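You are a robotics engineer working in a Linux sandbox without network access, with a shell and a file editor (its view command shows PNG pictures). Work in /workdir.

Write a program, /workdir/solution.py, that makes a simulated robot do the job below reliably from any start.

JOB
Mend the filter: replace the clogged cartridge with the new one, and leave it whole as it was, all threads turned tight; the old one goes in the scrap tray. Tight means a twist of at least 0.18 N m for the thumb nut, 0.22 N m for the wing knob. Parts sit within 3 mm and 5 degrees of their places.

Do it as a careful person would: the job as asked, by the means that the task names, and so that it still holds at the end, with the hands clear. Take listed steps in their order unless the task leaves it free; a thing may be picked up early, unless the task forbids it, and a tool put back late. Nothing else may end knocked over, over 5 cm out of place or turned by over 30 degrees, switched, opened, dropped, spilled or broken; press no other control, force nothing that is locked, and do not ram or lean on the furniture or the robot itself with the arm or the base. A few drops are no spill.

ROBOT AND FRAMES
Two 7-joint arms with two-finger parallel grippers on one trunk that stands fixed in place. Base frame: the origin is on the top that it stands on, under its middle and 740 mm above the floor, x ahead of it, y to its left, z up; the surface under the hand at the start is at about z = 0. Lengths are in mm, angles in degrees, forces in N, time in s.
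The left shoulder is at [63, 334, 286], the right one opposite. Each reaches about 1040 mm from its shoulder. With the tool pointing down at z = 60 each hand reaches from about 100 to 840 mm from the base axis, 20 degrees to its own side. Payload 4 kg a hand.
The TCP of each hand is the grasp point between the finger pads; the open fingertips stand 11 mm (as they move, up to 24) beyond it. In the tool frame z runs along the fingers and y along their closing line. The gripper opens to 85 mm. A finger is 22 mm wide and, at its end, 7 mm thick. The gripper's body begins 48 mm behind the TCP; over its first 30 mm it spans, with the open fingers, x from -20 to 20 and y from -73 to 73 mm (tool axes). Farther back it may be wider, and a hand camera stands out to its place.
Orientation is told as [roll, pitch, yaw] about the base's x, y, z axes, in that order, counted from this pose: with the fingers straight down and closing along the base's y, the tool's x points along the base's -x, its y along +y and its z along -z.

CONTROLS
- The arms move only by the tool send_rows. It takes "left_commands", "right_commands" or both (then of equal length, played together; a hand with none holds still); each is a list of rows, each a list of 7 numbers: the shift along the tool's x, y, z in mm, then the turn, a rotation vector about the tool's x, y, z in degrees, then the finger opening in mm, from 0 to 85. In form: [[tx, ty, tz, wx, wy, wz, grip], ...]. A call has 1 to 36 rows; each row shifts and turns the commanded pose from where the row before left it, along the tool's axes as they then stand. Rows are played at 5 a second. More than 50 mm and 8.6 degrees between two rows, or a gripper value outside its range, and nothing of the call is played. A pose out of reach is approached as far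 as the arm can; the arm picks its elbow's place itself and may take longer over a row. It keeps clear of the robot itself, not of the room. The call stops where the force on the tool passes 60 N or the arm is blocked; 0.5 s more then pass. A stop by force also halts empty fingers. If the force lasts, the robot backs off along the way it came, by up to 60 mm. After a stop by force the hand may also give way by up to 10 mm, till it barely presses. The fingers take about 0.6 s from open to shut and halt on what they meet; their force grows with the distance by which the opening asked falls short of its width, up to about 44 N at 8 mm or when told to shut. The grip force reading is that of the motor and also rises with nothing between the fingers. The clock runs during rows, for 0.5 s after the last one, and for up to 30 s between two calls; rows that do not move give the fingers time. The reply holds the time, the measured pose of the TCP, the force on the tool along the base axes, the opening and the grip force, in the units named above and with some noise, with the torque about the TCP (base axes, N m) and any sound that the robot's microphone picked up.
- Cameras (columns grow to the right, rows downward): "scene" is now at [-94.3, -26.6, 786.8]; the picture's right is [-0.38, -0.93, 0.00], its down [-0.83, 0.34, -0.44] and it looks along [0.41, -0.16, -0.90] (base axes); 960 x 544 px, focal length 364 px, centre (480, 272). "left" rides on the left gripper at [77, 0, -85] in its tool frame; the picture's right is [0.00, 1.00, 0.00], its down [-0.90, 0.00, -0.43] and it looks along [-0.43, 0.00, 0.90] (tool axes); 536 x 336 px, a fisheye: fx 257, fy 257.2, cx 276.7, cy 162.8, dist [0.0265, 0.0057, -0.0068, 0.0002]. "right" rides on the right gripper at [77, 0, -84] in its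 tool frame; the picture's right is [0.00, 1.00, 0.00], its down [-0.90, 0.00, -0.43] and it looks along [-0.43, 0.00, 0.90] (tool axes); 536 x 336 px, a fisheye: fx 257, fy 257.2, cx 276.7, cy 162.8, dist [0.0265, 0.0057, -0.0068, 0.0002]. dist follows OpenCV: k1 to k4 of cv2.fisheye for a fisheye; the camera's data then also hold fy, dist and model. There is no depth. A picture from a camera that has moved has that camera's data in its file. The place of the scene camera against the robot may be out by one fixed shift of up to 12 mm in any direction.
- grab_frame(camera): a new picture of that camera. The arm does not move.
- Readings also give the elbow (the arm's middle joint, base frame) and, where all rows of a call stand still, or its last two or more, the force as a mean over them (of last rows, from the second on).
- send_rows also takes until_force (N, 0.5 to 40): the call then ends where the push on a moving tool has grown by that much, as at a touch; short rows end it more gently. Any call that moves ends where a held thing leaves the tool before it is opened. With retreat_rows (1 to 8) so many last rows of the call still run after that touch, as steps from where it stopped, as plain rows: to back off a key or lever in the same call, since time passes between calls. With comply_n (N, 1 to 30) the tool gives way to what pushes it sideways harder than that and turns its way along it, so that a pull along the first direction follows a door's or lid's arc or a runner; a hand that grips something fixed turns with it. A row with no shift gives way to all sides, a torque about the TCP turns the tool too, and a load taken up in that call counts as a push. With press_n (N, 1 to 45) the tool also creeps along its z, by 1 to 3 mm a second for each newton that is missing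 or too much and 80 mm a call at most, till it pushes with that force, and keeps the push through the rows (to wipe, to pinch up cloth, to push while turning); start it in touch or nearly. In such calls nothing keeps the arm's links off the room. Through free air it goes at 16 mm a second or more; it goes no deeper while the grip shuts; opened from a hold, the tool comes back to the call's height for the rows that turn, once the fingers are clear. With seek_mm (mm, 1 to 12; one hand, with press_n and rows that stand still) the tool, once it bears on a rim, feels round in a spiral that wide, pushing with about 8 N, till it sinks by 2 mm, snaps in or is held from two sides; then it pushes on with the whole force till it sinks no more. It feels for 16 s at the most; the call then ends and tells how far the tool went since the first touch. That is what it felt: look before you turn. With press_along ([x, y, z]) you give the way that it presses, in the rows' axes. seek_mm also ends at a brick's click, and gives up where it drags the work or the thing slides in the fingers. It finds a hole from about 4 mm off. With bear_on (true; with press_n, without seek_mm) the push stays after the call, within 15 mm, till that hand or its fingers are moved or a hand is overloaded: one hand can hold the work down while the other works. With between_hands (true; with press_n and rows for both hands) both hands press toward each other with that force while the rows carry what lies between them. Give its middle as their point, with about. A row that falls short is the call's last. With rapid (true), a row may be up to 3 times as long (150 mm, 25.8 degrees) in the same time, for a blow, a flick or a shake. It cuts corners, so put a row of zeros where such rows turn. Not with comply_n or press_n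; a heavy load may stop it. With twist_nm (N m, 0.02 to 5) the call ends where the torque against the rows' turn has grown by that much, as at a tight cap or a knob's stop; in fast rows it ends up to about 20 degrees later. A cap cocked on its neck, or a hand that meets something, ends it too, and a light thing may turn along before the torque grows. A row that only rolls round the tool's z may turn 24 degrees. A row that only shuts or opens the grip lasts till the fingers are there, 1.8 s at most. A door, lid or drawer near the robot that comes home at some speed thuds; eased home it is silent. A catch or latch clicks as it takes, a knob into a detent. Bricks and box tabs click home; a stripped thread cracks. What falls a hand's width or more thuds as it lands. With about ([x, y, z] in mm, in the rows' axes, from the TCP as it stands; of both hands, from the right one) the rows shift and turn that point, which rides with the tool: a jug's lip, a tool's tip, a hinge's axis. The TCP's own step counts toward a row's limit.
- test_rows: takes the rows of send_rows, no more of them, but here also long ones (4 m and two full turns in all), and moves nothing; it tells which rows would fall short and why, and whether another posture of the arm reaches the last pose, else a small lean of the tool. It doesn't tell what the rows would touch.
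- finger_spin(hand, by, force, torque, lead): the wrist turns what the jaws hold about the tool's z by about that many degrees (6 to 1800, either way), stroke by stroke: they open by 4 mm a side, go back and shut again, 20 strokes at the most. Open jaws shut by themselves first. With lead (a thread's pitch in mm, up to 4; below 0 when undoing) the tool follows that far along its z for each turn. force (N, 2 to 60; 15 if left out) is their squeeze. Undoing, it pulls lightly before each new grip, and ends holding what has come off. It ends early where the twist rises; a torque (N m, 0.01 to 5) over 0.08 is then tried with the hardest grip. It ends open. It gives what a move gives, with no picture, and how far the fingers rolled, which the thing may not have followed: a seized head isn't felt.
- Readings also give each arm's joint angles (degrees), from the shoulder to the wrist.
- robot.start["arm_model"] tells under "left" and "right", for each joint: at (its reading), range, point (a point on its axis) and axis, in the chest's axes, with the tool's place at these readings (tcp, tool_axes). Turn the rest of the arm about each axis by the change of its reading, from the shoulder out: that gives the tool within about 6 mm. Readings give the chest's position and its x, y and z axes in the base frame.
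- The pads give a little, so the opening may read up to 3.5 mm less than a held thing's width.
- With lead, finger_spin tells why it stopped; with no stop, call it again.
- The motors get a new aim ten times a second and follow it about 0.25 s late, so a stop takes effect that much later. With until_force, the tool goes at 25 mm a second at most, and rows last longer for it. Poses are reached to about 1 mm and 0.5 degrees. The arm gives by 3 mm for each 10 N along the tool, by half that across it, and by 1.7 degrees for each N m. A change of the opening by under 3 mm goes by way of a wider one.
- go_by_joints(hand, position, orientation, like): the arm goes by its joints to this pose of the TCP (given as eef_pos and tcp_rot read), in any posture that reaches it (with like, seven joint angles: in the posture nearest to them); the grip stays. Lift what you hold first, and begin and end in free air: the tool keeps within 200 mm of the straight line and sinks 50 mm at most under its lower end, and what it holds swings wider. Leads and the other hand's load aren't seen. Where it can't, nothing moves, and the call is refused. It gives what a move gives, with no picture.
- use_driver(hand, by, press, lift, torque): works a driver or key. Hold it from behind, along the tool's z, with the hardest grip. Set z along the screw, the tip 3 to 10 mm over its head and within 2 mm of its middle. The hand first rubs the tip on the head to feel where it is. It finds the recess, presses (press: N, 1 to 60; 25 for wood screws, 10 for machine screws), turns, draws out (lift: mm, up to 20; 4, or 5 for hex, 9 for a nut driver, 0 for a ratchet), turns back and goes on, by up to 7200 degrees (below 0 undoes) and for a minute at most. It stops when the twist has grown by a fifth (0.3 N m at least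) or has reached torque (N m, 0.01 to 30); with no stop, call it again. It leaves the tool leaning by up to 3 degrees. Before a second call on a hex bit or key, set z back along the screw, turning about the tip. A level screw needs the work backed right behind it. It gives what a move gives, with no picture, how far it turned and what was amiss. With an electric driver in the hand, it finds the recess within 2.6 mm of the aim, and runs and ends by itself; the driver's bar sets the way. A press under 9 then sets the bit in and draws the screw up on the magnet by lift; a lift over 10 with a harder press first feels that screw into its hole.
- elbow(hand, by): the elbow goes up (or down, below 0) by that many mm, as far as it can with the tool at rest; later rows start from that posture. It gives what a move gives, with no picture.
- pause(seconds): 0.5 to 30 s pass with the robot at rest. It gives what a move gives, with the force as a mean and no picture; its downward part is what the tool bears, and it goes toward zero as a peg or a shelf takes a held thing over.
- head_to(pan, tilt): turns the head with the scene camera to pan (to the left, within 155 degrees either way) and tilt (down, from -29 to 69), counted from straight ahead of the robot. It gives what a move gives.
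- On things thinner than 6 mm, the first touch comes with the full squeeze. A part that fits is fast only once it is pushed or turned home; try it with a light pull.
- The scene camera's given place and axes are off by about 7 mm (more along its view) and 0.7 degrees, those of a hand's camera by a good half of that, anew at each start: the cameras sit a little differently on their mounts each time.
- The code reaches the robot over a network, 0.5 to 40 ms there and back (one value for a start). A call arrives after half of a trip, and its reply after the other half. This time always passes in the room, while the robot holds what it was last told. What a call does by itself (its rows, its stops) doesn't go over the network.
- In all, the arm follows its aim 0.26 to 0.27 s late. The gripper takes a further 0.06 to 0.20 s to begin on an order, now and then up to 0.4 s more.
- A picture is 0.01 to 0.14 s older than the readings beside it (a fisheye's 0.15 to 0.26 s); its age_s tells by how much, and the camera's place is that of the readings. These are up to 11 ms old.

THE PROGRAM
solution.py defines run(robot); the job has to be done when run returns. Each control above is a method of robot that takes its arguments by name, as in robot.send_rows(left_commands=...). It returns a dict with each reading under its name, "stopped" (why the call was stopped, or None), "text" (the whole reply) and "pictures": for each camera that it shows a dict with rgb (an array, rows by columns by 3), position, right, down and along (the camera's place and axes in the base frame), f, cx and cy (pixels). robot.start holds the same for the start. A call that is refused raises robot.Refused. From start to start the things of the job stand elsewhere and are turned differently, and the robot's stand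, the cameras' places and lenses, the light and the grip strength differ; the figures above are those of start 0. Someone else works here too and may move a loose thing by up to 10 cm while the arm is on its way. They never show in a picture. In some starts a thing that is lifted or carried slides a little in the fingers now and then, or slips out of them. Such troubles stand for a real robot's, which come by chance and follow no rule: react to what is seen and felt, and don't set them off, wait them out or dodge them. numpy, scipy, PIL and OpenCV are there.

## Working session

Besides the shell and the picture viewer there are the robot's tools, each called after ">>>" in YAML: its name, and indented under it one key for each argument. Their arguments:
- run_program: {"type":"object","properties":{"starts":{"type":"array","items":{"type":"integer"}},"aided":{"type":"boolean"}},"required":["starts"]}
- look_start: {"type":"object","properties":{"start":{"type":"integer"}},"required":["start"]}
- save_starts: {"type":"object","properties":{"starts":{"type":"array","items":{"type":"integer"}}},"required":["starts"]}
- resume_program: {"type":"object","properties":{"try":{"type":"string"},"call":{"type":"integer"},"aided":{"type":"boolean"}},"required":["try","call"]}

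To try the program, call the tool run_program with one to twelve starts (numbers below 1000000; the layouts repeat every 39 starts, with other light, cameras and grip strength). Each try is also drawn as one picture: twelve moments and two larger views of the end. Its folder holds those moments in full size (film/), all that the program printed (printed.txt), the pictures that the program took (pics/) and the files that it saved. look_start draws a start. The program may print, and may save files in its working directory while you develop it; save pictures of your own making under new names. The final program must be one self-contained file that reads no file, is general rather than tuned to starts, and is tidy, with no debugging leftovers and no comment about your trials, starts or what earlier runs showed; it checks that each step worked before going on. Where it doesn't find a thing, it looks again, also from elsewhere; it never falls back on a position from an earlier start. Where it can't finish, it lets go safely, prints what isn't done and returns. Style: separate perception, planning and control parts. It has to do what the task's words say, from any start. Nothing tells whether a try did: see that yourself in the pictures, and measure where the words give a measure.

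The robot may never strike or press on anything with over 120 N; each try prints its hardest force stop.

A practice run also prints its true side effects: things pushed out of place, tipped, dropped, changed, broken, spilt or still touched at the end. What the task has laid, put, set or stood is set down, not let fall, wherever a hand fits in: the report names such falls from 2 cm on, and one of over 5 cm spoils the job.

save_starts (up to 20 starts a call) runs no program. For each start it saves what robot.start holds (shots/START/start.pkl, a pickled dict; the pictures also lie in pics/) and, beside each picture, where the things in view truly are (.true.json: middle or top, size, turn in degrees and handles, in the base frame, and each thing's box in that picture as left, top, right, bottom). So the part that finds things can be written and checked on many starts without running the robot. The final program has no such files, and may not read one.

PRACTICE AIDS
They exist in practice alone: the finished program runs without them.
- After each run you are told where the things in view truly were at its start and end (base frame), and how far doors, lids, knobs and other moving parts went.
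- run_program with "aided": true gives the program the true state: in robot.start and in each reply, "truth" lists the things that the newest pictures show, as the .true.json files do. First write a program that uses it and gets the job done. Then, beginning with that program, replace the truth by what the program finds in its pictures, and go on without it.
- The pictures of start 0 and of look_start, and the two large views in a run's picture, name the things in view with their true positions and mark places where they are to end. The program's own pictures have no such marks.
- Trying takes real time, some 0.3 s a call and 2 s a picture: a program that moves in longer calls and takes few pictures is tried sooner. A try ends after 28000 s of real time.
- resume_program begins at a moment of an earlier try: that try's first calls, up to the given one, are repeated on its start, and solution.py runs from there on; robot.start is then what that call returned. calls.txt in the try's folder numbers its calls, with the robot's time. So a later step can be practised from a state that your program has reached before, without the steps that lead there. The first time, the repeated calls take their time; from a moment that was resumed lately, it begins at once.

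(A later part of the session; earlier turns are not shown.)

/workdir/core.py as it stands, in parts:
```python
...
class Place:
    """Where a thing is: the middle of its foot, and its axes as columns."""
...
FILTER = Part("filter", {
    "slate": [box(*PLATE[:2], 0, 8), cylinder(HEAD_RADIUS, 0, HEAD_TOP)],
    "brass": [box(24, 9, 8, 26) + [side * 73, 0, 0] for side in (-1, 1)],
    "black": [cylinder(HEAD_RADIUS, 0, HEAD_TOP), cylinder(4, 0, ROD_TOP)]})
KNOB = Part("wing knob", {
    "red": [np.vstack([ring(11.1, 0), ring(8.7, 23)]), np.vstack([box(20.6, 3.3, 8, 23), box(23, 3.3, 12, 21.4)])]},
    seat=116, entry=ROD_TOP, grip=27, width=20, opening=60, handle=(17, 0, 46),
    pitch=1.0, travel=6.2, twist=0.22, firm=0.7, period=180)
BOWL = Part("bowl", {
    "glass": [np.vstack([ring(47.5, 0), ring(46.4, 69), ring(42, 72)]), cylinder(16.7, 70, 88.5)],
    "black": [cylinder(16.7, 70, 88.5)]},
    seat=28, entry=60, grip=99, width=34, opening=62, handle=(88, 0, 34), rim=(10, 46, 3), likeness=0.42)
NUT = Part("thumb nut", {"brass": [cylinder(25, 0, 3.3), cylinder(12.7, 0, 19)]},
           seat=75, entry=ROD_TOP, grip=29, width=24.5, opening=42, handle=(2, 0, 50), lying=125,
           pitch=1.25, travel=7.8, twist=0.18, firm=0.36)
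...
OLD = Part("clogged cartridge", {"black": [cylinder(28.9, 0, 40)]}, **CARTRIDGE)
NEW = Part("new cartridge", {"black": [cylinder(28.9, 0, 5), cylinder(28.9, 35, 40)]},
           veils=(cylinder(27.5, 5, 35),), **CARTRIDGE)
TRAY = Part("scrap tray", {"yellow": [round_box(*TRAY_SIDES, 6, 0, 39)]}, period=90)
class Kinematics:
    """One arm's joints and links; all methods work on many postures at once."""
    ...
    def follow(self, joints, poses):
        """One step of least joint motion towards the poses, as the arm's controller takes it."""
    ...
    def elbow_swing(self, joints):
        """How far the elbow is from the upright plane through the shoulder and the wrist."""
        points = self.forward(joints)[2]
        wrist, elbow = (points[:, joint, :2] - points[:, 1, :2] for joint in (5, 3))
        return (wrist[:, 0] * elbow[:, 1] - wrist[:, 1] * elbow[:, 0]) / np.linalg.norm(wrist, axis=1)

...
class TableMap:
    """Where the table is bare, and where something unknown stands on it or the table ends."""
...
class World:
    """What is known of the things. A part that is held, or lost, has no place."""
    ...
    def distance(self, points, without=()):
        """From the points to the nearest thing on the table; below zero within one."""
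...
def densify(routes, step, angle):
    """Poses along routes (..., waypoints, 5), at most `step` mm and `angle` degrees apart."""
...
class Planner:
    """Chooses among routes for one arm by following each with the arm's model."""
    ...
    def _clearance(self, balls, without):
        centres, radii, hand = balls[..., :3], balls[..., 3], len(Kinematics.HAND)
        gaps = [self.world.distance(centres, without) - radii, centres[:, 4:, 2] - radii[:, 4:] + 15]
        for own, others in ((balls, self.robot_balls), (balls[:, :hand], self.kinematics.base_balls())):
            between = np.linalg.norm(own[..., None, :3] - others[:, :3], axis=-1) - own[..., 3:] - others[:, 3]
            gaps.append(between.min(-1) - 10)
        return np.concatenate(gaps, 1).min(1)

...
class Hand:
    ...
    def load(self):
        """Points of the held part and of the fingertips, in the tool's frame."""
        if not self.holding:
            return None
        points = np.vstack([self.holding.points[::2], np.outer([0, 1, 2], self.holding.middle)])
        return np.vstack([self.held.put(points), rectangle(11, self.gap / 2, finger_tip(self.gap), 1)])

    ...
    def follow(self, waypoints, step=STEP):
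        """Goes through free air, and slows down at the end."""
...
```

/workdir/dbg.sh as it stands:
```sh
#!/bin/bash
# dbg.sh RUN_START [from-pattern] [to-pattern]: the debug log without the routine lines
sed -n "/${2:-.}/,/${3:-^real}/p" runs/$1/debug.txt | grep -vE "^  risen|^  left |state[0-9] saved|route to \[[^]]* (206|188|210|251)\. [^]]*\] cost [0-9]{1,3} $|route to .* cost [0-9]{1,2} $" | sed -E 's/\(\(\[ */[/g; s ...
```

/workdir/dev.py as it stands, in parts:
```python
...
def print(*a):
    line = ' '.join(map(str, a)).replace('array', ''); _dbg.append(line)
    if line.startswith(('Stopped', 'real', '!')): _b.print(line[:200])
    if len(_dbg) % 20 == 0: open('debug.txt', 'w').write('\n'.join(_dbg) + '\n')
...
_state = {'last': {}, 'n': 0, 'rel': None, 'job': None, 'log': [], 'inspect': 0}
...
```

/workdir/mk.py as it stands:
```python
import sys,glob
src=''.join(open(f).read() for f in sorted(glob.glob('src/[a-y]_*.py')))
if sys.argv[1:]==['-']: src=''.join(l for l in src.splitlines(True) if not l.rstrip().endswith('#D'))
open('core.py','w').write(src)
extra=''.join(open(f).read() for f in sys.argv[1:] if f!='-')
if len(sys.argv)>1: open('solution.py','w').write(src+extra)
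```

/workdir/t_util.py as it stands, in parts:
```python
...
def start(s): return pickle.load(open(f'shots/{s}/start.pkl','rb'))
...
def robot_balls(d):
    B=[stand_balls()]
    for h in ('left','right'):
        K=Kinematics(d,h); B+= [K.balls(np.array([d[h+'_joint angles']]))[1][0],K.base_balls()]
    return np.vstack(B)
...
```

```bash
cd /workdir && cat > costlog.py <<'EOF'

_route = Planner.route
def _dev_route(self, joints, here, ends, without=(), penalties=None, load=None):
    r, c = _route(self, joints, here, ends, without, penalties, load)
    _state.setdefault('routes', []).append(dict(n=_state['n'], joints=joints, here=here, ends=ends, without=[p.name for p in without], penalties=penalties, load=load, cost=c, route=r,
        places={p.name: (q.origin, q.axes) for p, q in self.world.places.items()}, filter=(self.world.filter.origin, self.world.filter.axes), robot=self.robot_balls, kin=self.kinematics.__dict__, table=self.world.table.__dict__ if c > 1000 or load is not None else None))
    return r, c
Planner.route = _dev_route
_run2 = run
def run(robot):
    try:
        _run2(robot)
    finally:
        _pk.dump(_state.get('routes'), open('routes.pkl', 'wb'))
EOF
python3 mk.py dev.py costlog.py; cat src/b_see.py
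```

```text
# ======================================================================================
# Perception
# ======================================================================================

class View:
    """A picture with its camera. `mount` is the camera's error: shift and turn in its own axes."""

    def __init__(self, picture, mount=np.zeros(6)):
        self.picture = picture
        self.rgb = np.asarray(picture["rgb"], np.float32)
        self.size = self.rgb.shape[1], self.rgb.shape[0]
        self.focal = np.array([picture["f"], picture.get("fy", picture["f"])], float)
        self.centre = np.array([picture["cx"], picture["cy"]], float)
        self.fisheye = np.array(picture["dist"], float) if picture.get("model") == "fisheye" else None
        self.remount(mount)

    def remount(self, mount):
        axes = np.array([self.picture[key] for key in ("right", "down", "along")], float)
        self.position = np.array(self.picture["position"], float) + mount[:3] @ axes
        self.axes = Rotation.from_rotvec(np.radians(mount[3:])).as_matrix() @ axes

    def _bend(self, angle):
        return angle * np.polyval(np.r_[self.fisheye[::-1], 1.0], angle ** 2)

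    def project(self, points):
        local = (np.asarray(points, float) - self.position) @ self.axes.T
        if self.fisheye is None:
            scale = 1 / np.maximum(local[..., 2], 1.0)
        else:
            aside = np.hypot(local[..., 0], local[..., 1]) + 1e-9
            scale = self._bend(np.minimum(np.arctan2(aside, local[..., 2]), 1.6)) / aside
        return local[..., :2] * scale[..., None] * self.focal + self.centre

    def rays(self, pixels):
        flat = (np.asarray(pixels, float) - self.centre) / self.focal
        bent = np.linalg.norm(flat, axis=-1, keepdims=True) + 1e-9
        angle = np.arctan(bent) if self.fisheye is None else bent
        for _ in range(0 if self.fisheye is None else 6):
            angle = angle * bent / self._bend(angle)
        return np.concatenate([flat / bent * np.sin(angle), np.cos(angle)], -1) @ self.axes

    def on_level(self, pixels, z):
        rays = self.rays(pixels)
        return self.position + rays * (z - self.position[2]) / np.minimum(rays[..., 2:], -1e-3)

    def sample(self, image, pixels, outside=0.0):
        grid = np.asarray(pixels, np.float32)
        return cv2.remap(image, grid[..., 0], grid[..., 1], cv2.INTER_LINEAR, borderValue=(outside,) * 3)

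    def pixel_grid(self, step):
        columns, rows = (np.arange(0, length, step) + (step - 1) / 2 for length in self.size)
        return np.stack(np.meshgrid(columns, rows), -1)

    def behind(self, balls):
        """Mask of the pixels that look at one of the balls."""
        offsets = balls[:, :3] - self.position
        distances = np.linalg.norm(offsets, axis=1)
        limits = np.sqrt(np.clip(distances ** 2 - balls[:, 3] ** 2, 0, None))
        coarse = (self.rays(self.pixel_grid(4)) @ offsets.T > limits).any(-1)
        return cv2.resize(coarse.astype(np.uint8), self.size, interpolation=cv2.INTER_NEAREST) > 0

    def beyond_lens(self):
        """Mask of the black corners of a fisheye's picture."""
        return np.linalg.norm(self.pixel_grid(1) - self.centre, axis=-1) > 1.1 * self.focal[0]

    def _outlines(self, solids, place):
        """The solids' points in the picture, and the solids' indices from far to near."""
        points = [place.put(solid) for solid in solids]
        order = np.argsort([-np.linalg.norm(solid.mean(0) - self.position) for solid in points])
        return [np.clip(self.project(solid), -4000, 4000).astype(np.float32) for solid in points], list(order)

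    def patch(self, solids, place, veils=()):
        """The window of the picture that holds the solids, and their mask within it, less what the veils hide."""
        flats, order = self._outlines([*solids, *veils], place)
        first = np.clip(np.vstack(flats).min(0).astype(int) - 1, 0, np.subtract(self.size, 1))
        last = np.clip(np.vstack(flats).max(0).astype(int) + 2, first + 1, self.size)
        mask = np.zeros((last - first)[::-1], np.uint8)
        for index in order:
            hull = cv2.convexHull(np.round((flats[index] - first) * 8).astype(np.int32))
            cv2.fillConvexPoly(mask, hull, int(index < len(solids)), shift=3)
        return np.s_[first[1]:last[1], first[0]:last[0]], mask > 0

    def covered(self, solids, place, margin=0):
        """Mask of the pixels that show the solids."""
        mask = np.zeros(self.size[::-1], np.uint8)
        window, mask[window] = self.patch(solids, place)
        return cv2.dilate(mask, np.ones((2 * margin + 1,) * 2, np.uint8)) > 0

    def contour(self, solids, place, veils=(), spacing=2.0):
        """Points of the solids' joint outline, in their own frame, and its outward normals."""
        flats, order = self._outlines([*solids, *veils], place)
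        hulls = [cv2.convexHull(flat, returnPoints=False)[:, 0] for flat in flats]
        points, normals = [], []
        for index, (solid, flat, hull) in enumerate(zip(solids, flats, hulls)):
            loop = np.r_[hull, hull[0]]
            steps = np.diff(flat[loop], axis=0)
            lengths = np.r_[0, np.cumsum(np.linalg.norm(steps, axis=1))]
            at = np.linspace(0, lengths[-1], int(np.clip(lengths[-1] / spacing, 12, 400)), endpoint=False)
            own = np.stack([np.interp(at, lengths, column) for column in solid[loop].T], 1)
            along = steps[np.minimum(np.searchsorted(lengths, at, "right") - 1, len(steps) - 1)]
            outward = along[:, ::-1] * [1, -1] / (np.linalg.norm(along, axis=1, keepdims=True) + 1e-9)
            beyond = self.project(place.put(own)) + 1.5 * outward
            others = [flats[other][hulls[other]] for other in order
                      if other in order[order.index(index) + 1:] or index != other < len(solids)]
            bare = [all(cv2.pointPolygonTest(other, tuple(pixel), False) < 0 for other in others) for pixel in beyond]
            points.append(own[bare])
            normals.append(outward[bare])
        return np.vstack(points), np.vstack(normals)


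class Colours:
    """How much each pixel looks like one of the job's colours, from 0 to 1, in the table's light."""

    ALIKE = {"red": {"red"}, "brass": {"brass", "yellow"}, "yellow": {"brass", "yellow"},
             "black": {"black"}, "glass": {"black", "slate"}}
    CLIPPED = 248

    def __init__(self, view, hidden):
        rgb = cv2.GaussianBlur(view.rgb, (0, 0), 0.6)
        ground = view.on_level(view.pixel_grid(4), 0.0)
        near = (ground[..., 0] > 0) & (ground[..., 0] < 900) & (np.abs(ground[..., 1]) < 380) & ~hidden[::4, ::4]
        balanced = rgb / self._white(rgb[::4, ::4][near if near.sum() > 300 else ~hidden[::4, ::4]])
        self.balanced = np.where(rgb > self.CLIPPED, balanced.max(2, keepdims=True), balanced)
        self.light = self.balanced.mean(2)
        red, green, blue = np.moveaxis(self.balanced, 2, 0)
        self.redness = (red - green) / (red + green + 0.06)
        self.yellowness = (green - blue) / (green + blue + 0.06)
        self.blueness = cv2.GaussianBlur((blue - red) / (blue + red + 0.06), (0, 0), 1.0)

    def _white(self, samples):
        """The colour of the lit table. The more of it is overexposed, the brighter it is than it looks,
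        and the more of the other bright pixels are not the table's but the bluish bowl's."""
        def brightest(colours):
            return colours[colours.min(1) >= np.percentile(colours.min(1), 60)] + 1

        clipped = samples.max(1) > self.CLIPPED
        bright, share = brightest(samples if clipped.all() else samples[~clipped]), clipped.mean()
        cast = np.percentile(bright / bright[:, :1], 50 - 48 * share ** 2, axis=0)
        level = np.median(brightest(samples), axis=0).max() * (1 + 0.8 * share ** 3)
        return (cast * level / cast.max()).astype(np.float32)

    @staticmethod
    def _ramp(value, low, high):
        return np.clip((value - low) / (high - low), 0, 1).astype(np.float32)

    def __getitem__(self, colour):
        ramp, redness, yellowness = self._ramp, self.redness, self.yellowness
        if colour == "red":
            return ramp(redness, 0.2, 0.4) * ramp(redness - yellowness, 0.0, 0.2)
        if colour == "yellow":
            return ramp(yellowness, 0.2, 0.4) * ramp(redness, 0.35, 0.25)
        if colour == "brass":
            return ramp(yellowness, 0.1, 0.3) * ramp(redness, 0.35, 0.25)
        if colour == "black":
            grey = ramp(np.maximum(redness, yellowness), 0.4, 0.25) * ramp(self.blueness, 0.06, 0.035)
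            return ramp(self.light, 0.55, 0.35) * grey
        if colour == "glass":
            return np.maximum(ramp(self.light, 0.92, 0.82) * ramp(self.blueness, 0.012, 0.03), self["black"])
        if colour == "slate":
            return ramp(self.light, 0.7, 0.55) * ramp(np.maximum(redness, yellowness), 0.1, 0.03)
        return ramp(self.light, 0.4, 0.6) * ramp(np.maximum(abs(redness), abs(yellowness)), 0.09, 0.05)


def blobs(evidence, least=6):
    """The area and middle of each patch in an evidence image, the largest first."""
    _, _, stats, middles = cv2.connectedComponentsWithStats((evidence > 0.5).astype(np.uint8))
    patches = [(area, middle) for area, middle in zip(stats[1:, cv2.CC_STAT_AREA], middles[1:]) if area >= least]
    return sorted(patches, key=lambda patch: -patch[0])


class Outline:
    """The outline of some solids in a picture, matched to the edges of their colour."""

    SHIFT = 24      # pixels by which a first guess may be out

    def __init__(self, picture, solids, colour, hidden, veils=()):
        self.view, self.rgb, self.solids, self.veils = picture.view, picture.colours.balanced, solids, veils
        self.evidence, self.hidden = picture.colours[colour], hidden
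        shown = self.evidence * ~hidden
        self.filled = np.maximum(shown, ndimage.binary_fill_holes(shown > 0.5))
        self.gain = np.pad((2 * self.filled - 1) * ~hidden, self.SHIFT).astype(np.float32)

    def match(self, place, reach):
        """Seeks, along each normal, the step from the colour to something else."""
        points, normals = self.view.contour(self.solids, place, self.veils)
        pixels = self.view.project(place.put(points))
        offsets = np.arange(-reach - 2, reach + 2.1, 0.5)
        lines = pixels[:, None] + offsets[:, None] * normals[:, None]
        rgb, inside = self.view.sample(self.rgb, lines), self.view.sample(self.evidence, lines)
        covered = self.view.sample(self.hidden.astype(np.float32), lines, 1.0) > 0
        step = np.linalg.norm(rgb[:, 6:-2] - rgb[:, 2:-6], axis=2)
        fits = inside[:, :-8] * (1 - 0.7 * inside[:, 8:]) * ~(covered[:, :-8] | covered[:, 8:])
        rows, best = np.arange(len(pixels)), (np.sqrt(step) * fits).argmax(1)
        near = np.clip(best[:, None] + np.arange(-4, 5), 0, step.shape[1] - 1)
        peak = step[rows[:, None], near]
        weights = np.clip(peak - 0.5 * peak.max(1, keepdims=True), 1e-9, None)
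        targets = pixels + (offsets[4:-4][near] * weights).sum(1)[:, None] / weights.sum(1)[:, None] * normals
        self.in_view = ~covered[:, len(offsets) // 2 - 4:len(offsets) // 2 + 5].any(1)
        found = (fits[rows, best] > 0.35) & (step[rows, best] > 0.05) & self.in_view
        self.points, self.normals, self.targets = points[found], normals[found], targets[found]

    def gaps(self, place):
        return ((self.view.project(place.put(self.points)) - self.targets) * self.normals).sum(1)

    def quality(self, place):
        """The share of the outline in view that lies on an edge; less where little is in view."""
        on_edge = np.count_nonzero(np.abs(self.gaps(place)) < 1.5)
        return on_edge / max(np.count_nonzero(self.in_view), 0.4 * len(self.in_view))

    def inside(self, place):
        """The evidence at the pixels within the outline."""
        window, mask = self.view.patch(self.solids, place, self.veils)
        return self.filled[window][mask & ~self.hidden[window]]

    def aligned(self, place, pixel, z):
        """The place, shifted on the level `z` near the pixel to where it covers the colour best."""
        (rows, columns), mask = self.view.patch(self.solids, place, self.veils)
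        around = self.gain[rows.start:rows.stop + 2 * self.SHIFT, columns.start:columns.stop + 2 * self.SHIFT]
        gains = cv2.matchTemplate(around, mask.astype(np.float32), cv2.TM_CCORR)
        shifts = np.indices(gains.shape)[::-1].reshape(2, -1).T - self.SHIFT
        shift = shifts[(gains.ravel() - (shifts ** 2).sum(1) / 20).argmax()]
        return Place(place.origin + self.view.on_level(pixel + shift, z) - self.view.on_level(pixel, z), place.axes)


def fit(outlines, placer, guess, leeway, reaches):
    """The values, within about `leeway` of the guess, for which `placer` puts each outline on its edges."""
    values = guess = np.array(guess, float)

    def misses(trial):
        gaps = [outline.gaps(place) for outline, place in zip(outlines, placer(trial))]
        return np.concatenate(gaps + [(trial - guess) / leeway])

    for reach in reaches:
        for outline, place in zip(outlines, placer(values)):
            outline.match(place, reach)
        values = least_squares(misses, values, loss="soft_l1", f_scale=0.5, max_nfev=15).x
    return values


def calibrate(pictures, guess):
    """The filter's place, the knob's, and the hand camera's error, from views of the whole filter."""
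    def placer(values):
        for picture in pictures:
            picture.view.remount(values[4:])
        return ([Place.upright(values, 0.0, values[2])] * len(pictures)
                + [Place.upright(values, KNOB.seat, values[3])] * len(pictures))

    outlines, upper = [], [*FILTER.marks["brass"], *FILTER.marks["black"], cylinder(BOWL.radius, 0, 110)]
    for picture in pictures:
        hidden = picture.hidden | picture.view.covered(upper, guess, 4)
        outlines.append(Outline(picture, [box(*PLATE[:2], 0, PLATE[2])], "slate", hidden))
    leeway = np.array([30, 30, 30, 90, 4, 4, 4, 0.6, 0.6, 0.6])
    values = fit(outlines, placer, [*guess.xy, guess.yaw, 0, *np.zeros(6)], leeway, (12, 8, 4))
    knobs = [Outline(picture, KNOB.solids, "red", picture.hidden) for picture in pictures]
    values[3] = max(np.arange(0, 180, 5.0), key=lambda yaw: sum(
        outline.inside(Place.upright(values, KNOB.seat, yaw)).sum() for outline in knobs))
    values = fit(outlines + knobs, placer, values, leeway, (6, 3, 2))
    places = placer(values)
    quality = np.mean([outline.quality(place) for outline, place in zip(outlines + knobs, places)])
    return places[0], places[-1], values[4:], quality


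def finger_solids(gap):
    """The fingers of a hand with this opening, in the tool's frame."""
    def slab(z, inner, outer):
        return rectangle(12, (outer - inner) / 2, z) + [0, (inner + outer) / 2, 0]

    tip, face = finger_tip(gap), gap / 2
    pad = np.vstack([slab(tip - 2, face, face + 9), slab(tip - 16, face, face + 13), slab(tip - 44, face, face + 13)])
    links = np.vstack([slab(tip - 34, face + 2, 0.85 * face + 36), slab(-80, face / 2, 86)])
    return [solid * [1, side, 1] for solid in (pad, links) for side in (-1, 1)] + [box(20, 30, -80, -55)]


class Picture:
    """A view, its colours, and the mask of what the robot itself hides in it."""

    def __init__(self, view, hidden):
        self.view, self.hidden, self.colours = view, hidden, Colours(view, hidden)

    def masked(self, things, colours=None, margin=2):
        """The robot's mask together with the things, or with what they show of some colours."""
        mask = self.hidden.copy()
        for thing, place in things:
            for colour, solids in thing.marks.items():
                if colours is None or colour in colours:
                    mask |= self.view.covered([*solids, *thing.veils], place, margin)
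        return mask

    def find_filter(self):
        """The whole filter: a red knob at its height over a slate plate with two brass barbs."""
        view, (half_x, half_y, top) = self.view, PLATE
        plate = np.array([[x, y, top] for x in np.linspace(6 - half_x, half_x - 6, 14)
                          for y in np.linspace(6 - half_y, half_y - 6, 12) if np.hypot(x, y) > 55 and abs(y) > 12])
        barbs = np.array([[side * x, 0, 18] for side in (-1, 1) for x in (62, 72, 82, 90)], float)
        around = np.array([point for point in rectangle(half_x + 10, half_y + 10, 0, 10) if abs(point[1]) > 16])
        probes = [(plate, self.colours["slate"], 0.4), (barbs, self.colours["brass"], 0.3),
                  (around, self.colours["table"], 0.3)]
        shifts = np.stack(np.meshgrid(*[np.arange(-12, 13, 4.0)] * 2, [0.0]), -1).reshape(-1, 1, 3)
        best, found = 0.55, None
        for _, middle in blobs(self.colours["red"])[:15]:
            foot = view.on_level(middle, KNOB.seat + 0.7 * KNOB.height) * [1, 1, 0]
            for yaw in np.arange(0, 180, 5.0) if np.linalg.norm(foot) < REACH else []:
                place = Place.upright(foot, yaw=yaw)
                scores = sum(weight * view.sample(colour, view.project(place.put(points) + shifts)).mean(1)
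                             for points, colour, weight in probes)
                if scores.max() > best:
                    best, found = scores.max(), Place.upright(foot + shifts[scores.argmax(), 0], yaw=yaw)
        return found


class Finder:
    """Fits a part's shape to its colours in some pictures.
    The other things are masked; with `alike_only`, just where they could be taken for the part."""

    # How far a fit may shift and turn the part, in its own axes.
    ON_TABLE = np.array([100, 100, 0, 0, 0, 100.0])
    ANYHOW = np.array([30, 30, 30, 40, 40, 40.0])

    def __init__(self, part, pictures, others=(), alike_only=False):
        self.part = part
        self.outlines = [
            Outline(picture, solids, colour, picture.masked(others, Colours.ALIKE[colour] if alike_only else None),
                    part.veils)
            for picture in pictures for colour, solids in part.marks.items()]

    def attitudes(self, toppled):
        """Ways in which the part may be turned, about as far apart as a fit can bridge."""
        part, step = self.part, 30.0 if toppled else 15.0
        tilts = np.arange(0, 181 if part.has_top else 91, step) if toppled else [0.0]
        return [turn("ZYZ", [way, tilt, spin]) for tilt in tilts
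                for way in np.linspace(0, 360, max(1, round(360 / step * np.sin(np.radians(tilt)))), endpoint=False)
                for spin in (np.arange(0, 180, step) if part.period else [0.0])]

    def overlap(self, place):
        return sum((2 * outline.inside(place) - 1).sum() for outline in self.outlines)

    def guesses(self, allowed, toppled=False, levels=(0.0,)):
        """For each patch of the part's colour, the ways of resting on a level that cover it best.
        `allowed` tells whether the part may rest at a point."""
        part, attitudes, guesses, taken = self.part, self.attitudes(toppled), [], []
        for outline in self.outlines[::len(part.marks)]:
            for (area, pixel), level in itertools.product(blobs(outline.filled, 20)[:25], levels):
                ground = np.r_[outline.view.on_level(pixel, level + part.middle[2])[:2], level]
                usual = len(outline.inside(Place.upright(ground, level)))
                if allowed(ground) and (0.08 if toppled and part.veils else 0.3) < area / max(usual, 1) < 3 and all(
                        np.linalg.norm(ground - other) > 8 for other in taken):
                    taken.append(ground)
                    places = []
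                    for axes in attitudes:
                        z = level - ((part.points - part.middle) @ axes[2]).min()
                        place = Place(outline.view.on_level(pixel, z) - axes @ part.middle, axes)
                        places.append(outline.aligned(place, pixel, z))
                    guesses += sorted(places, key=self.overlap)[-4 if toppled else -1:]
        return guesses

    def refine(self, guess, leeway):
        """The place near the guess that fits best, and how well it fits, from 0 to 1.
        A guess that lies on the table stays on it."""
        def placer(values):
            place = guess.nudged(np.eye(6)[free].T @ values, self.part.middle)
            lowest = place.lowest(self.part.points)
            place.origin[2] -= lowest if on_table else min(lowest, 0.0)
            return itertools.repeat(place)

        free, on_table = leeway > 0, guess.lowest(self.part.points) < 1
        area = max(outline.view.patch(self.part.solids, guess)[1].sum() for outline in self.outlines)
        reach = float(np.clip(np.sqrt(area) / 5, 3, 14))
        values = fit(self.outlines, placer, np.zeros(free.sum()), leeway[free], (reach, reach, reach / 2 + 1, 3, 2))
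        place = next(placer(values))
        insides = [outline.inside(place) for outline in self.outlines]
        return place, np.mean([outline.quality(place) * inside.sum() / max(len(inside), 1)
                               for outline, inside in zip(self.outlines, insides)])

    def ranked(self, guesses, leeway, least):
        """The refined guesses that fit at least so well, with their scores, the best first."""
        fits = [self.refine(guess, leeway) for guess in guesses]
        return sorted((pair for pair in fits if pair[1] >= least), key=lambda pair: -pair[1])


def locate(part, pictures, spot, things, may_rest_at):
    """How a part may lie near a spot, loose or on the rod: places with their scores, the best first.
    From above a part looks much the same upside down, but it does not get onto the rod that way."""
    axis = dict(things)[FILTER].xy
    finder = Finder(part, pictures, things, alike_only=True)
    guesses = finder.guesses(lambda point: np.linalg.norm(point[:2] - spot) < 110 and may_rest_at(point),
                             toppled=True, levels=(0.0, HEAD_TOP, NUT.seat, KNOB.seat))
    fits = finder.ranked(sorted(guesses, key=finder.overlap)[-14:], Finder.ANYHOW, 0.0)
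    fits = [(place, score) for place, score in fits if not place.is_upturned or np.linalg.norm(place.xy - axis) > 12]
    if np.linalg.norm(spot - axis) < 110:
        finder = Finder(part, pictures)
        guesses = [max((Place.upright(axis, z) @ Place(np.zeros(3), axes) for axes in finder.attitudes(False)),
                       key=finder.overlap) for z in {part.seat, part.seat + 8, part.entry}]
        fits += finder.ranked(guesses, Finder.ANYHOW, 0.0)
    return sorted(fits, key=lambda pair: -pair[1])


class TableMap:
    """Where the table is bare, and where something unknown stands on it or the table ends."""

    CELL, CORNER, SHAPE = 5.0, np.array([-250.0, -800.0]), (290, 320)

    def __init__(self, picture, things):
        view, light, seed = picture.view, picture.colours.light, dict(things)[FILTER].xy
        known = ndimage.binary_dilation(picture.hidden, iterations=6) | picture.masked(things, margin=6)
        slope = ndimage.gaussian_gradient_magnitude(np.log(light + 0.05), 1.0)
        marked = ((slope > 0.035) | (picture.colours["table"] < 0.5)) & ~known
        cells = np.stack([*np.indices(self.SHAPE), np.zeros(self.SHAPE)], -1) * self.CELL + [*self.CORNER, 0]
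        pixels = view.project(cells)
        seen = view.sample((~picture.hidden).astype(np.float32), pixels) > 0.99
        marked = view.sample(marked.astype(np.float32), pixels) > 0.3
        labels, _ = ndimage.label(ndimage.binary_dilation(marked))
        marked &= np.bincount(labels.ravel())[labels] > 60
        labels, _ = ndimage.label(self._distance(marked) > 45)
        around = labels[np.linalg.norm(cells[..., :2] - seed, axis=-1) < 150]
        table = self._distance(labels == np.bincount(around[around > 0], minlength=2).argmax()) <= 45
        self.bare = self._distance(~(table & seen))
        self.open = self._distance(~table & seen) - self._distance(table | ~seen)

    def _distance(self, mask):
        return ndimage.distance_transform_edt(~mask) * self.CELL

    def _at(self, field, xy):
        index = np.clip(np.round((np.asarray(xy) - self.CORNER) / self.CELL).astype(int), 0, np.array(self.SHAPE) - 1)
        return field[index[..., 0], index[..., 1]]

    def bare_radius(self, xy):
        """How far round the points the table was seen to be bare."""
        return self._at(self.bare, xy)

    def open_radius(self, xy):
        """How far the points are from anything unknown; below zero within it."""
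        return self._at(self.open, xy)
```

>>> run_program:
  starts: [3018,15,54,93]
  aided: true

```text
start 3018: the program ran to its end; ended at 721 s after 293 calls; force stops 0; side effects: none; picture: runs/048_start3018/film.png
truly, at the start (base frame, mm): new cartridge middle [202.0, -28.0, 20.0], turned -132.0 degrees; filter bowl middle [115.0, 150.0, 72.0], turned -90.0 degrees; thumb nut middle [115.0, 150.0, 84.0], turned -90.0 degrees; wing knob middle [115.0, 150.0, 128.0], turned -90.0 degrees; clogged cartridge middle [115.0, 150.0, 55.0], turned -90.0 degrees; scrap tray top [170.0, -170.0, 4.0], turned -90.0 degrees; leaflet middle [424.0, 239.0, 133.0], turned -87.0 degrees; scrap tray middle [170.0, -170.0, 20.0], turned -90.0 degrees
truly, at the end (base frame, mm): new cartridge middle [115.0, 149.0, 55.0], turned -158.0 degrees; filter bowl middle [115.0, 149.0, 72.0], turned -50.0 degrees; thumb nut middle [115.0, 150.0, 84.0], turned 21.0 degrees; wing knob middle [115.0, 150.0, 128.0], turned 18.0 degrees; clogged cartridge middle [170.0, -171.0, 24.0], turned -135.0 degrees; scrap tray top [170.0, -170.0, 4.0], turned -90.0 degrees
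real time 876 calls 293 clock 721.3 slips 0 seeks 0

start 15: the program ran to its end; ended at 725 s after 286 calls; force stops 0; side effects: none; picture: runs/048_start15/film.png
truly, at the start (base frame, mm): new cartridge middle [202.0, -28.0, 20.0], turned -132.0 degrees; filter bowl middle [115.0, 150.0, 72.0], turned -90.0 degrees; thumb nut middle [115.0, 150.0, 84.0], turned -90.0 degrees; wing knob middle [115.0, 150.0, 128.0], turned -90.0 degrees; clogged cartridge middle [115.0, 150.0, 55.0], turned -90.0 degrees; scrap tray top [170.0, -170.0, 4.0], turned -90.0 degrees; leaflet middle [424.0, 239.0, 133.0], turned -87.0 degrees; scrap tray middle [170.0, -170.0, 20.0], turned -90.0 degrees
truly, at the end (base frame, mm): new cartridge middle [115.0, 149.0, 55.0], turned -162.0 degrees; filter bowl middle [115.0, 150.0, 72.0], turned -60.0 degrees; thumb nut middle [115.0, 150.0, 84.0], turned 156.0 degrees; wing knob middle [115.0, 150.0, 128.0], turned 11.0 degrees; clogged cartridge middle [169.0, -169.0, 24.0], turned 45.0 degrees; scrap tray top [170.0, -170.0, 4.0], turned -90.0 degrees
real time 858 calls 286 clock 725.0 slips 0 seeks 1

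start 54: the program ran to its end; ended at 779 s after 310 calls; force stops 0; side effects: none; picture: runs/048_start54/film.png
truly, at the start (base frame, mm): new cartridge middle [202.0, -28.0, 20.0], turned -132.0 degrees; filter bowl middle [115.0, 150.0, 72.0], turned -90.0 degrees; thumb nut middle [115.0, 150.0, 84.0], turned -90.0 degrees; wing knob middle [115.0, 150.0, 128.0], turned -90.0 degrees; clogged cartridge middle [115.0, 150.0, 55.0], turned -90.0 degrees; scrap tray top [170.0, -170.0, 4.0], turned -90.0 degrees; leaflet middle [424.0, 239.0, 133.0], turned -87.0 degrees; scrap tray middle [170.0, -170.0, 20.0], turned -90.0 degrees
truly, at the end (base frame, mm): new cartridge middle [115.0, 151.0, 55.0], turned 95.0 degrees; filter bowl middle [116.0, 150.0, 72.0], turned -58.0 degrees; thumb nut middle [115.0, 150.0, 84.0], turned 53.0 degrees; wing knob middle [115.0, 150.0, 128.0], turned -102.0 degrees; clogged cartridge middle [170.0, -166.0, 24.0], turned 45.0 degrees; scrap tray top [170.0, -170.0, 4.0], turned -90.0 degrees
real time 950 calls 310 clock 779.3 slips 0 seeks 4

start 93: the program ran to its end; ended at 730 s after 297 calls; force stops 0; side effects: none; picture: runs/048_start93/film.png
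truly, at the start (base frame, mm): new cartridge middle [202.0, -28.0, 20.0], turned -132.0 degrees; filter bowl middle [115.0, 150.0, 72.0], turned -90.0 degrees; thumb nut middle [115.0, 150.0, 84.0], turned -90.0 degrees; wing knob middle [115.0, 150.0, 128.0], turned -90.0 degrees; clogged cartridge middle [115.0, 150.0, 55.0], turned -90.0 degrees; scrap tray top [170.0, -170.0, 4.0], turned -90.0 degrees; leaflet middle [424.0, 239.0, 133.0], turned -87.0 degrees; scrap tray middle [170.0, -170.0, 20.0], turned -90.0 degrees
truly, at the end (base frame, mm): new cartridge middle [115.0, 151.0, 55.0], turned -137.0 degrees; filter bowl middle [115.0, 150.0, 72.0], turned -136.0 degrees; thumb nut middle [115.0, 150.0, 84.0], turned -127.0 degrees; wing knob middle [115.0, 150.0, 128.0], turned -57.0 degrees; clogged cartridge middle [170.0, -169.0, 24.0], turned -45.0 degrees; scrap tray top [170.0, -170.0, 4.0], turned -90.0 degrees
real time 878 calls 297 clock 730.4 slips 0 seeks 0
```

```bash
cd /workdir && for s in 3018 15 54 93; do echo == $s; ./dbg.sh 048_start$s "^put the clogged" "^fit the new"; done; cat > solution.py <<'EOF'
import pickle
def run(robot):
    s = {k: v for k, v in robot.start.items() if k not in ('pictures',)}
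    pickle.dump(s, open('at.pkl', 'wb'))
    print({k: v for k, v in s.items() if k.startswith('right')})
EOF
```

```text
== 3018
put the clogged cartridge in the scrap tray (330 s)
 find: scrap tray [ 169.6 -170.5] 0.96
 [call 145 t=358.3] in hand clogged cartridge: off [-0.3 0.4 0.1] tilt 0 tcp z 91.9 gap 54.2
 route to [ 170. -171. 31. -0. 35.] cost 78
 [call 147 t=365.2] in hand clogged cartridge: off [-3.6 0.4 1.9] tilt 4 tcp z 104.2 gap 54.2
 [call 149 t=370.4] MOVED clogged cartridge: [170.0, -171.0, 26.0] -> [170.0, -171.0, 24.0] tilt 0 yaw -135.0 [ 168.4 -171.5 35.5]
 find: scrap tray [ 169.1 -170.4] 0.96
fit the new cartridge (378 s)
== 15
put the clogged cartridge in the scrap tray (325 s)
 find: scrap tray [ 168.7 -169.8] 0.97
 route to [114. 150. 62. -45. 35.] cost 183 
 [call 132 t=357.0] in hand clogged cartridge: off [ 0.1 -0.3 -0.5] tilt 0 tcp z 91.4 gap 54.6
 route to [ 169. -170. 31. 90. 35.] cost 193
 find: scrap tray [ 170. -170.3] 0.97
fit the new cartridge (383 s)
== 54
put the clogged cartridge in the scrap tray (352 s)
 find: scrap tray [ 169.8 -168.6] 0.97
 [call 145 t=386.7] in hand clogged cartridge: off [-1. -0. -0.6] tilt 0 tcp z 91.6 gap 54.2
 route to [ 170. -169. 31. -270. 35.] cost 133
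 find: scrap tray [ 169.6 -168.8] 0.95
fit the new cartridge (412 s)
== 93
put the clogged cartridge in the scrap tray (330 s)
 find: scrap tray [ 168.1 -169.1] 0.95
 [call 136 t=357.4] in hand clogged cartridge: off [-0.7 -0.2 -0.9] tilt 0 tcp z 92.5 gap 54.3
 route to [ 168. -169. 31. -0. 35.] cost 269
 find: scrap tray [ 167.9 -169.5] 0.94
fit the new cartridge (378 s)
```

>>> resume_program:
  try: "047_start3018"
  call: 148

```text
start 3018: the program ran to its end; ended at 377 s after 0 calls; force stops 0; side effects: filter old is still touched; picture: runs/049_start3018/film.png
truly, at the start (base frame, mm): new cartridge middle [202.0, -28.0, 20.0], turned -132.0 degrees; filter bowl middle [115.0, 150.0, 72.0], turned -90.0 degrees; thumb nut middle [115.0, 150.0, 84.0], turned -90.0 degrees; wing knob middle [115.0, 150.0, 128.0], turned -90.0 degrees; clogged cartridge middle [115.0, 150.0, 55.0], turned -90.0 degrees; scrap tray top [170.0, -170.0, 4.0], turned -90.0 degrees; leaflet middle [424.0, 239.0, 133.0], turned -87.0 degrees; scrap tray middle [170.0, -170.0, 20.0], turned -90.0 degrees
truly, at the end (base frame, mm): new cartridge middle [202.0, -28.0, 20.0], turned -132.0 degrees; filter bowl middle [340.0, -121.0, 44.0], turned -106.0 degrees; thumb nut middle [238.0, 105.0, 10.0], turned 39.0 degrees; wing knob middle [226.0, 280.0, 12.0], turned 7.0 degrees; clogged cartridge middle [115.0, 150.0, 86.0], turned -90.0 degrees; scrap tray top [170.0, -170.0, 4.0], turned -90.0 degrees; leaflet middle [424.0, 239.0, 133.0], turned -87.0 degrees; scrap tray middle [170.0, -170.0, 20.0], turned -90.0 degrees
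{'right_eef_pos': [115.5, 149.8, 94.2], 'right_tcp_rot': [0.3, 34.8, -44.5], 'right_contact_force': [1.1, 0.2, 0.1], 'right_wrist_torque': [-0.02, -0.02, 0.01], 'right_finger_gap': 54.5, 'right_gripper_force': 26.1, 'right_joint angles': [103.9, 53.2, 64.9, 117.0, -88.4, 80.4, 141.4], 'right_elbow': [-12.8, 4.3, 529.7], "right joints allow a turn about the tool's z of": [310.0, -30.0]}
```

```bash
cd /workdir && python3 mk.py && cat > t36.py <<'EOF'
import pickle, numpy as np
from core import *
np.set_printoptions(precision=1, suppress=True, linewidth=200)
P = {p.name: p for p in (KNOB, BOWL, NUT, OLD, NEW, TRAY, FILTER)}
def planner_of(r):
    W = World(); W.filter = Place(*r['filter']); W.places = {P[n]: Place(*q) for n, q in r['places'].items()}
    W.table = TableMap.__new__(TableMap); W.table.__dict__.update(r['table'])
    K = Kinematics.__new__(Kinematics); K.__dict__.update(r['kin'])
    return Planner(K, W, r['robot'])
def explain(pl, joints, route, without):
    K = pl.kinematics; q = joints[None]
    for pose in densify(route[1:][None], 45, 20)[0]:
        q = K.follow(K.follow(q, pose[None]), pose[None])
        tcp, balls = K.balls(q)
        room = np.minimum(q - K.limits[:, 0], K.limits[:, 1] - q)
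        c, rr = balls[..., :3], balls[..., 3]
        bt = (np.linalg.norm(balls[..., None, :3] - pl.robot_balls[:, :3], axis=-1) - balls[..., 3:] - pl.robot_balls[:, 3])[0]
        print(pose, 'q', q[0], 'room', room.min().round(), 'clear', pl._clearance(balls, without).round(), 'world', (pl.world.distance(c, without) - rr).min().round(), 'robot', bt.min().round(), np.unravel_index(bt.argmin(), bt.shape), 'swing', K.elbow_swing(q).round())
if __name__ == '__main__':
    R = pickle.load(open('runs/048_start3018/routes.pkl', 'rb'))
    for i, r in enumerate(R):
        print(i, r['n'], r['joints'], r['route'][-1], r['without'], round(r['cost']), r['load'] is not None)
    r = [r for r in R if r['without'] == ['scrap tray'] and r['load'] is not None][0]
    pl = planner_of(r)
    at = pickle.load(open('runs/049_start3018/at.pkl', 'rb'))
    q = np.array(at['right_joint angles']); here = np.r_[at['right_eef_pos'], -44.5, 35]
    print(pl.kinematics.limits.T)
    route, cost = pl.route(q, here, r['ends'], (TRAY,), r['penalties'], r['load'])
    print(cost); explain(pl, q, route, (TRAY,))
EOF
python3 t36.py
```

```text
0 5 [-5.1 -5.  -4.3 60.1 -0.7 84.7  0.8] [ 117.7  149.4  104.  -240.     0. ] ['filter'] 2311 False
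1 5 [ 28.   15.1 -51.5 146.4  27.   26.6 -43.1] [117.7 149.4  62.  -60.   35. ] ['filter'] 7559 False
2 5 [ 28.   15.1 -51.5 146.4  27.   26.6 -43.1] [ 165.1 -173.7   27.  -210.    35. ] ['scrap tray', 'filter'] 3064 False
3 5 [ 28.   15.1 -51.5 146.4  27.   26.6 -43.1] [ 199.4  -30.7   27.  -120.    35. ] ['new cartridge', 'filter'] 4039 False
4 5 [ 0.3 -5.2  0.4 60.3 -0.2 84.7  0.1] [117.7 149.4 104.  -90.    0. ] ['filter'] 23 False
5 5 [ 62.3  41.4 -33.4  94.8  27.4  52.2 -16.3] [117.7 149.4  62.  -45.   35. ] ['filter'] 139 False
6 5 [ 62.3  41.4 -33.4  94.8  27.4  52.2 -16.3] [ 165.1 -173.7   27.   -30.    35. ] ['scrap tray', 'filter'] 189 False
7 5 [ 62.3  41.4 -33.4  94.8  27.4  52.2 -16.3] [ 199.4  -30.7   27.  -240.    35. ] ['new cartridge', 'filter'] 147 False
8 5 [ 0.3 -5.2  0.4 60.3 -0.2 84.7  0.1] [117.7 149.4 195.  -90.    0. ] ['filter'] 21 False
9 19 [ 77.2  29.8  -8.1  88.6   4.4  62.  -56.4] [120.6 149.7 190.  -60.   35. ] ['filter'] 46 False
10 23 [ 52.3  22.2 -16.7 117.  -49.   28.6  94.2] [115.1 149.3 143.  -89.9   0. ] ['filter'] 17 False
11 61 [ 45.   55.3 -80.3  87.7  54.5  83.4  67.1] [ 340.1 -118.9   27.    15.     0. ] [] 380 True
12 61 [ 45.   55.3 -80.3  87.7  54.5  83.4  67.1] [224.4 279.5  27.   30.    0. ] [] 230 True
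13 61 [ 45.   55.3 -80.3  87.7  54.5  83.4  67.1] [224.4 279.5  27.   30.    0. ] [] 230 True
14 68 [ 67.9  57.6 -16.5  59.2  15.3  65.2 126.7] [115.1 149.3 127.   15.1   0. ] ['filter'] 50 False
15 79 [ 73.3  33.  -15.7  91.8  10.3  56.7 102.9] [ 340.2 -119.5   99.2   15.     0. ] [] 70 True
16 79 [ 73.3  33.  -15.7  91.8  10.3  56.7 102.9] [ 340.2 -119.5   99.2   15.     0. ] [] 70 True
17 85 [ 28.2  19.4 -10.4 118.1   4.6  42.7 153.8] [115.1 149.3 104.    0.1   0. ] ['filter'] 33 False
18 123 [ 44.6  61.2 -82.5  90.9  60.8  83.   47.9] [237.2 104.9  29.1 -30.    0. ] [] 264 True
19 123 [ 44.6  61.2 -82.5  90.9  60.8  83.   47.9] [237.2 193.8  29.1 -30.    0. ] [] 256 True
20 123 [ 44.6  61.2 -82.5  90.9  60.8  83.   47.9] [ 459.7 -140.    29.1   45.     0. ] [] 1712 True
21 123 [ 44.6  61.2 -82.5  90.9  60.8  83.   47.9] [504.7 -75.8  29.1  45.    0. ] [] 8071 True
22 123 [ 44.6  61.2 -82.5  90.9  60.8  83.   47.9] [260.5  27.2  29.1  -0.    0. ] [] 503 True
23 123 [ 44.6  61.2 -82.5  90.9  60.8  83.   47.9] [-13.  171.9  29.1 -30.    0. ] [] 195 True
24 123 [ 44.6  61.2 -82.5  90.9  60.8  83.   47.9] [-13.  171.9  29.1 -30.    0. ] [] 195 True
25 129 [ 88.9  42.9 -14.7  91.6  13.3  47.1  40.9] [ 355.1 -173.7  251.4    0.    35. ] [] 78 False
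26 133 [  6.3  32.6 -19.3  85.2  -4.   95.6 154.8] [115.1 149.3  62.   45.1  35. ] ['filter'] 82 False
27 145 [ 60.   63.3 -32.8  60.4   8.   90.3 139.2] [ 169.6 -170.5   31.    -0.3   35. ] ['scrap tray'] 78 True
28 150 [  8.2  37.7 -28.  128.4  -3.8  46.6 147.8] [ 362.1 -170.5  251.4    0.    35. ] [] 69 False
29 153 [  1.7  35.  -27.5  83.3  -0.9  96.1 150.9] [196.8 -30.7  27.   71.5  35. ] ['new cartridge'] 397 False
30 166 [ 45.8  60.  -36.9  92.   29.1  76.4 156.8] [115.  149.2  62.   45.   35. ] ['filter'] 103 True
31 172 [ 58.   58.6 -40.6  56.1  10.  100.1 134.2] [-12.9 171.9  29.  -30.    0. ] ['thumb nut'] 25 False
32 180 [ 89.3  47.4 -14.4  93.   16.1  41.8  38.6] [115.1 149.3 111.7 -30.    0. ] ['filter'] 16 True
33 223 [ 67.9  32.8 -24.3  89.6  14.6  60.7 124.5] [ 340.1 -118.8   99.    -0.     0. ] ['bowl'] 64 False
34 234 [ 30.9  24.9  -8.  121.3   7.1  34.1 136.2] [115.8 149.9 126.6  45.    0. ] ['filter'] 63 True
35 242 [ 67.   32.8 -25.5  89.8  15.5  60.6 128.4] [224.4 279.5  27.   30.    0. ] ['wing knob'] 85 False
36 254 [ 69.   60.7 -13.5  61.   13.5  60.2 105.8] [115.2 149.4 148.6  60.    0. ] ['filter'] 183 True
[[-175. -126. -175.    2. -175. -117. -175.]
 [ 175.  126.  175.  145.  175.  117.  175.]]
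9856.89351238082
[120.  123.1 194.8 -63.3  30.6] q [122.9  37.4  83.3 121.3 -76.   70.  112.9] room 24.0 clear [36.] world 73.0 robot 46.0 (np.int64(21), np.int64(21)) swing [210.]
[124.5  96.4 194.8 -82.1  25.6] q [135.6  38.9  93.7 125.5 -71.9  63.   91.3] room 20.0 clear [40.] world 85.0 robot 50.0 (np.int64(20), np.int64(20)) swing [232.]
[126.8  83.1 176.1 -91.5  22.8] q [138.2  42.9  95.5 127.6 -72.2  61.4  82. ] room 17.0 clear [27.] world 76.0 robot 37.0 (np.int64(20), np.int64(20)) swing [249.]
[ 129.    69.7  157.5 -100.9   20. ] q [139.5  47.1  96.2 128.8 -71.9  60.9  72.1] room 16.0 clear [10.] world 70.0 robot 20.0 (np.int64(19), np.int64(18)) swing [263.]
[ 131.3   56.4  130.9 -110.3   16.9] q [138.9  51.8  94.7 129.8 -72.7  61.   62.9] room 15.0 clear [-8.] world 66.0 robot 2.0 (np.int64(19), np.int64(17)) swing [273.]
[ 133.5   43.   104.4 -119.8   13.9] q [137.3  56.1  92.4 130.4 -73.5  61.8  53.9] room 15.0 clear [-24.] world 63.0 robot -14.0 (np.int64(19), np.int64(17)) swing [280.]
[ 138.    16.3  114.1 -138.6    7.2] q [135.7  56.6  95.1 126.9 -63.8  68.   31.2] room 18.0 clear [-31.] world 68.0 robot -21.0 (np.int64(19), np.int64(17)) swing [282.]
[ 140.3    3.   114.1 -148.     3.6] q [132.9  57.2  95.4 126.  -61.4  71.9  23.1] room 19.0 clear [-34.] world 68.0 robot -24.0 (np.int64(20), np.int64(17)) swing [283.]
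[ 142.5  -10.4  114.1 -157.4    0. ] q [129.5  57.4  95.5 125.7 -60.   75.6  16.5] room 19.0 clear [-48.] world 69.0 robot -38.0 (np.int64(20), np.int64(17)) swing [284.]
[ 144.8  -23.7  114.1 -166.8    3.9] q [133.1  59.5  99.9 129.5 -60.9  74.2   9.2] room 16.0 clear [-36.] world 72.0 robot -26.0 (np.int64(19), np.int64(16)) swing [294.]
[ 147.   -37.   114.1 -176.2    7.8] q [136.4  62.7 103.8 132.1 -60.9  73.6   0.6] room 13.0 clear [-34.] world 76.0 robot -24.0 (np.int64(19), np.int64(16)) swing [303.]
[ 149.3  -50.4  113.3 -185.6   11.9] q [139.4  66.9 107.  133.5 -59.9  73.9  -9.3] room 11.0 clear [-27.] world 70.0 robot -17.0 (np.int64(18), np.int64(15)) swing [310.]
[ 151.5  -63.7  112.6 -195.    16.1] q [141.3  71.5 109.3 133.7 -58.1  75.2 -20.1] room 11.0 clear [-32.] world 67.0 robot -22.0 (np.int64(18), np.int64(14)) swing [313.]
[ 153.8  -77.1  111.5 -204.4   20.6] q [142.4  76.4 110.5 132.7 -55.6  77.5 -31.1] room 12.0 clear [-34.] world 65.0 robot -24.0 (np.int64(18), np.int64(14)) swing [312.]
[ 156.1  -90.4  110.4 -213.8   25. ] q [142.1  81.  110.8 130.8 -52.8  80.6 -41.7] room 14.0 clear [-46.] world 64.0 robot -36.0 (np.int64(17), np.int64(13)) swing [310.]
[ 158.3 -103.8  108.3 -223.2   29.7] q [140.8  85.4 110.2 128.2 -50.1  84.4 -51.6] room 17.0 clear [-60.] world 62.0 robot -50.0 (np.int64(17), np.int64(12)) swing [305.]
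[ 160.6 -117.1  106.2 -232.6   34.4] q [138.2  89.1 109.2 125.2 -47.4  88.5 -60.2] room 20.0 clear [-59.] world 64.0 robot -49.0 (np.int64(17), np.int64(11)) swing [301.]
[ 162.8 -130.5  108.1 -242.    39.4] q [134.7  92.  108.  121.8 -44.3  92.9 -67.5] room 23.0 clear [-69.] world 73.0 robot -59.0 (np.int64(18), np.int64(11)) swing [295.]
[ 165.1 -143.8  110.  -251.4   44.4] q [130.2  94.4 106.6 118.4 -41.4  97.2 -73.5] room 20.0 clear [-57.] world 77.0 robot -47.0 (np.int64(18), np.int64(10)) swing [290.]
[ 167.3 -157.2  110.  -260.9   49.7] q [125.1  96.8 104.6 115.2 -39.  101.5 -78.6] room 16.0 clear [-47.] world 71.0 robot -37.0 (np.int64(19), np.int64(9)) swing [286.]
[ 169.6 -170.5  110.  -270.3   55. ] q [119.3  99.  102.4 112.3 -36.7 105.5 -82.5] room 11.0 clear [-32.] world 65.0 robot -22.0 (np.int64(19), np.int64(8)) swing [281.]
[ 169.6 -170.5   70.5 -270.3   55. ] q [119.9 103.4  99.1 112.  -42.3 105.9 -84.7] room 11.0 clear [-39.] world 51.0 robot -29.0 (np.int64(19), np.int64(7)) swing [280.]
[ 169.6 -170.5   31.  -270.3   55. ] q [120.5 107.6  95.8 110.9 -48.  106.5 -87.4] room 11.0 clear [-46.] world 19.0 robot -36.0 (np.int64(19), np.int64(6)) swing [278.]
```

```bash
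cd /workdir && cat > solution.py <<'EOF'
import pickle
def show(s):
    print({k[6:]: v for k, v in s.items() if k.startswith('right') and 'allow' not in k}, s.get('stopped'), s.get('clock'))
def run(robot):
    show(robot.start)
    for by in (400, 400):
        r = robot.elbow(hand='right', by=by)
        show(r); print(r['text'][:300])
    pickle.dump({k: v for k, v in r.items() if k != 'pictures'}, open('at.pkl', 'wb'))
EOF
```

```text
(no output)
```

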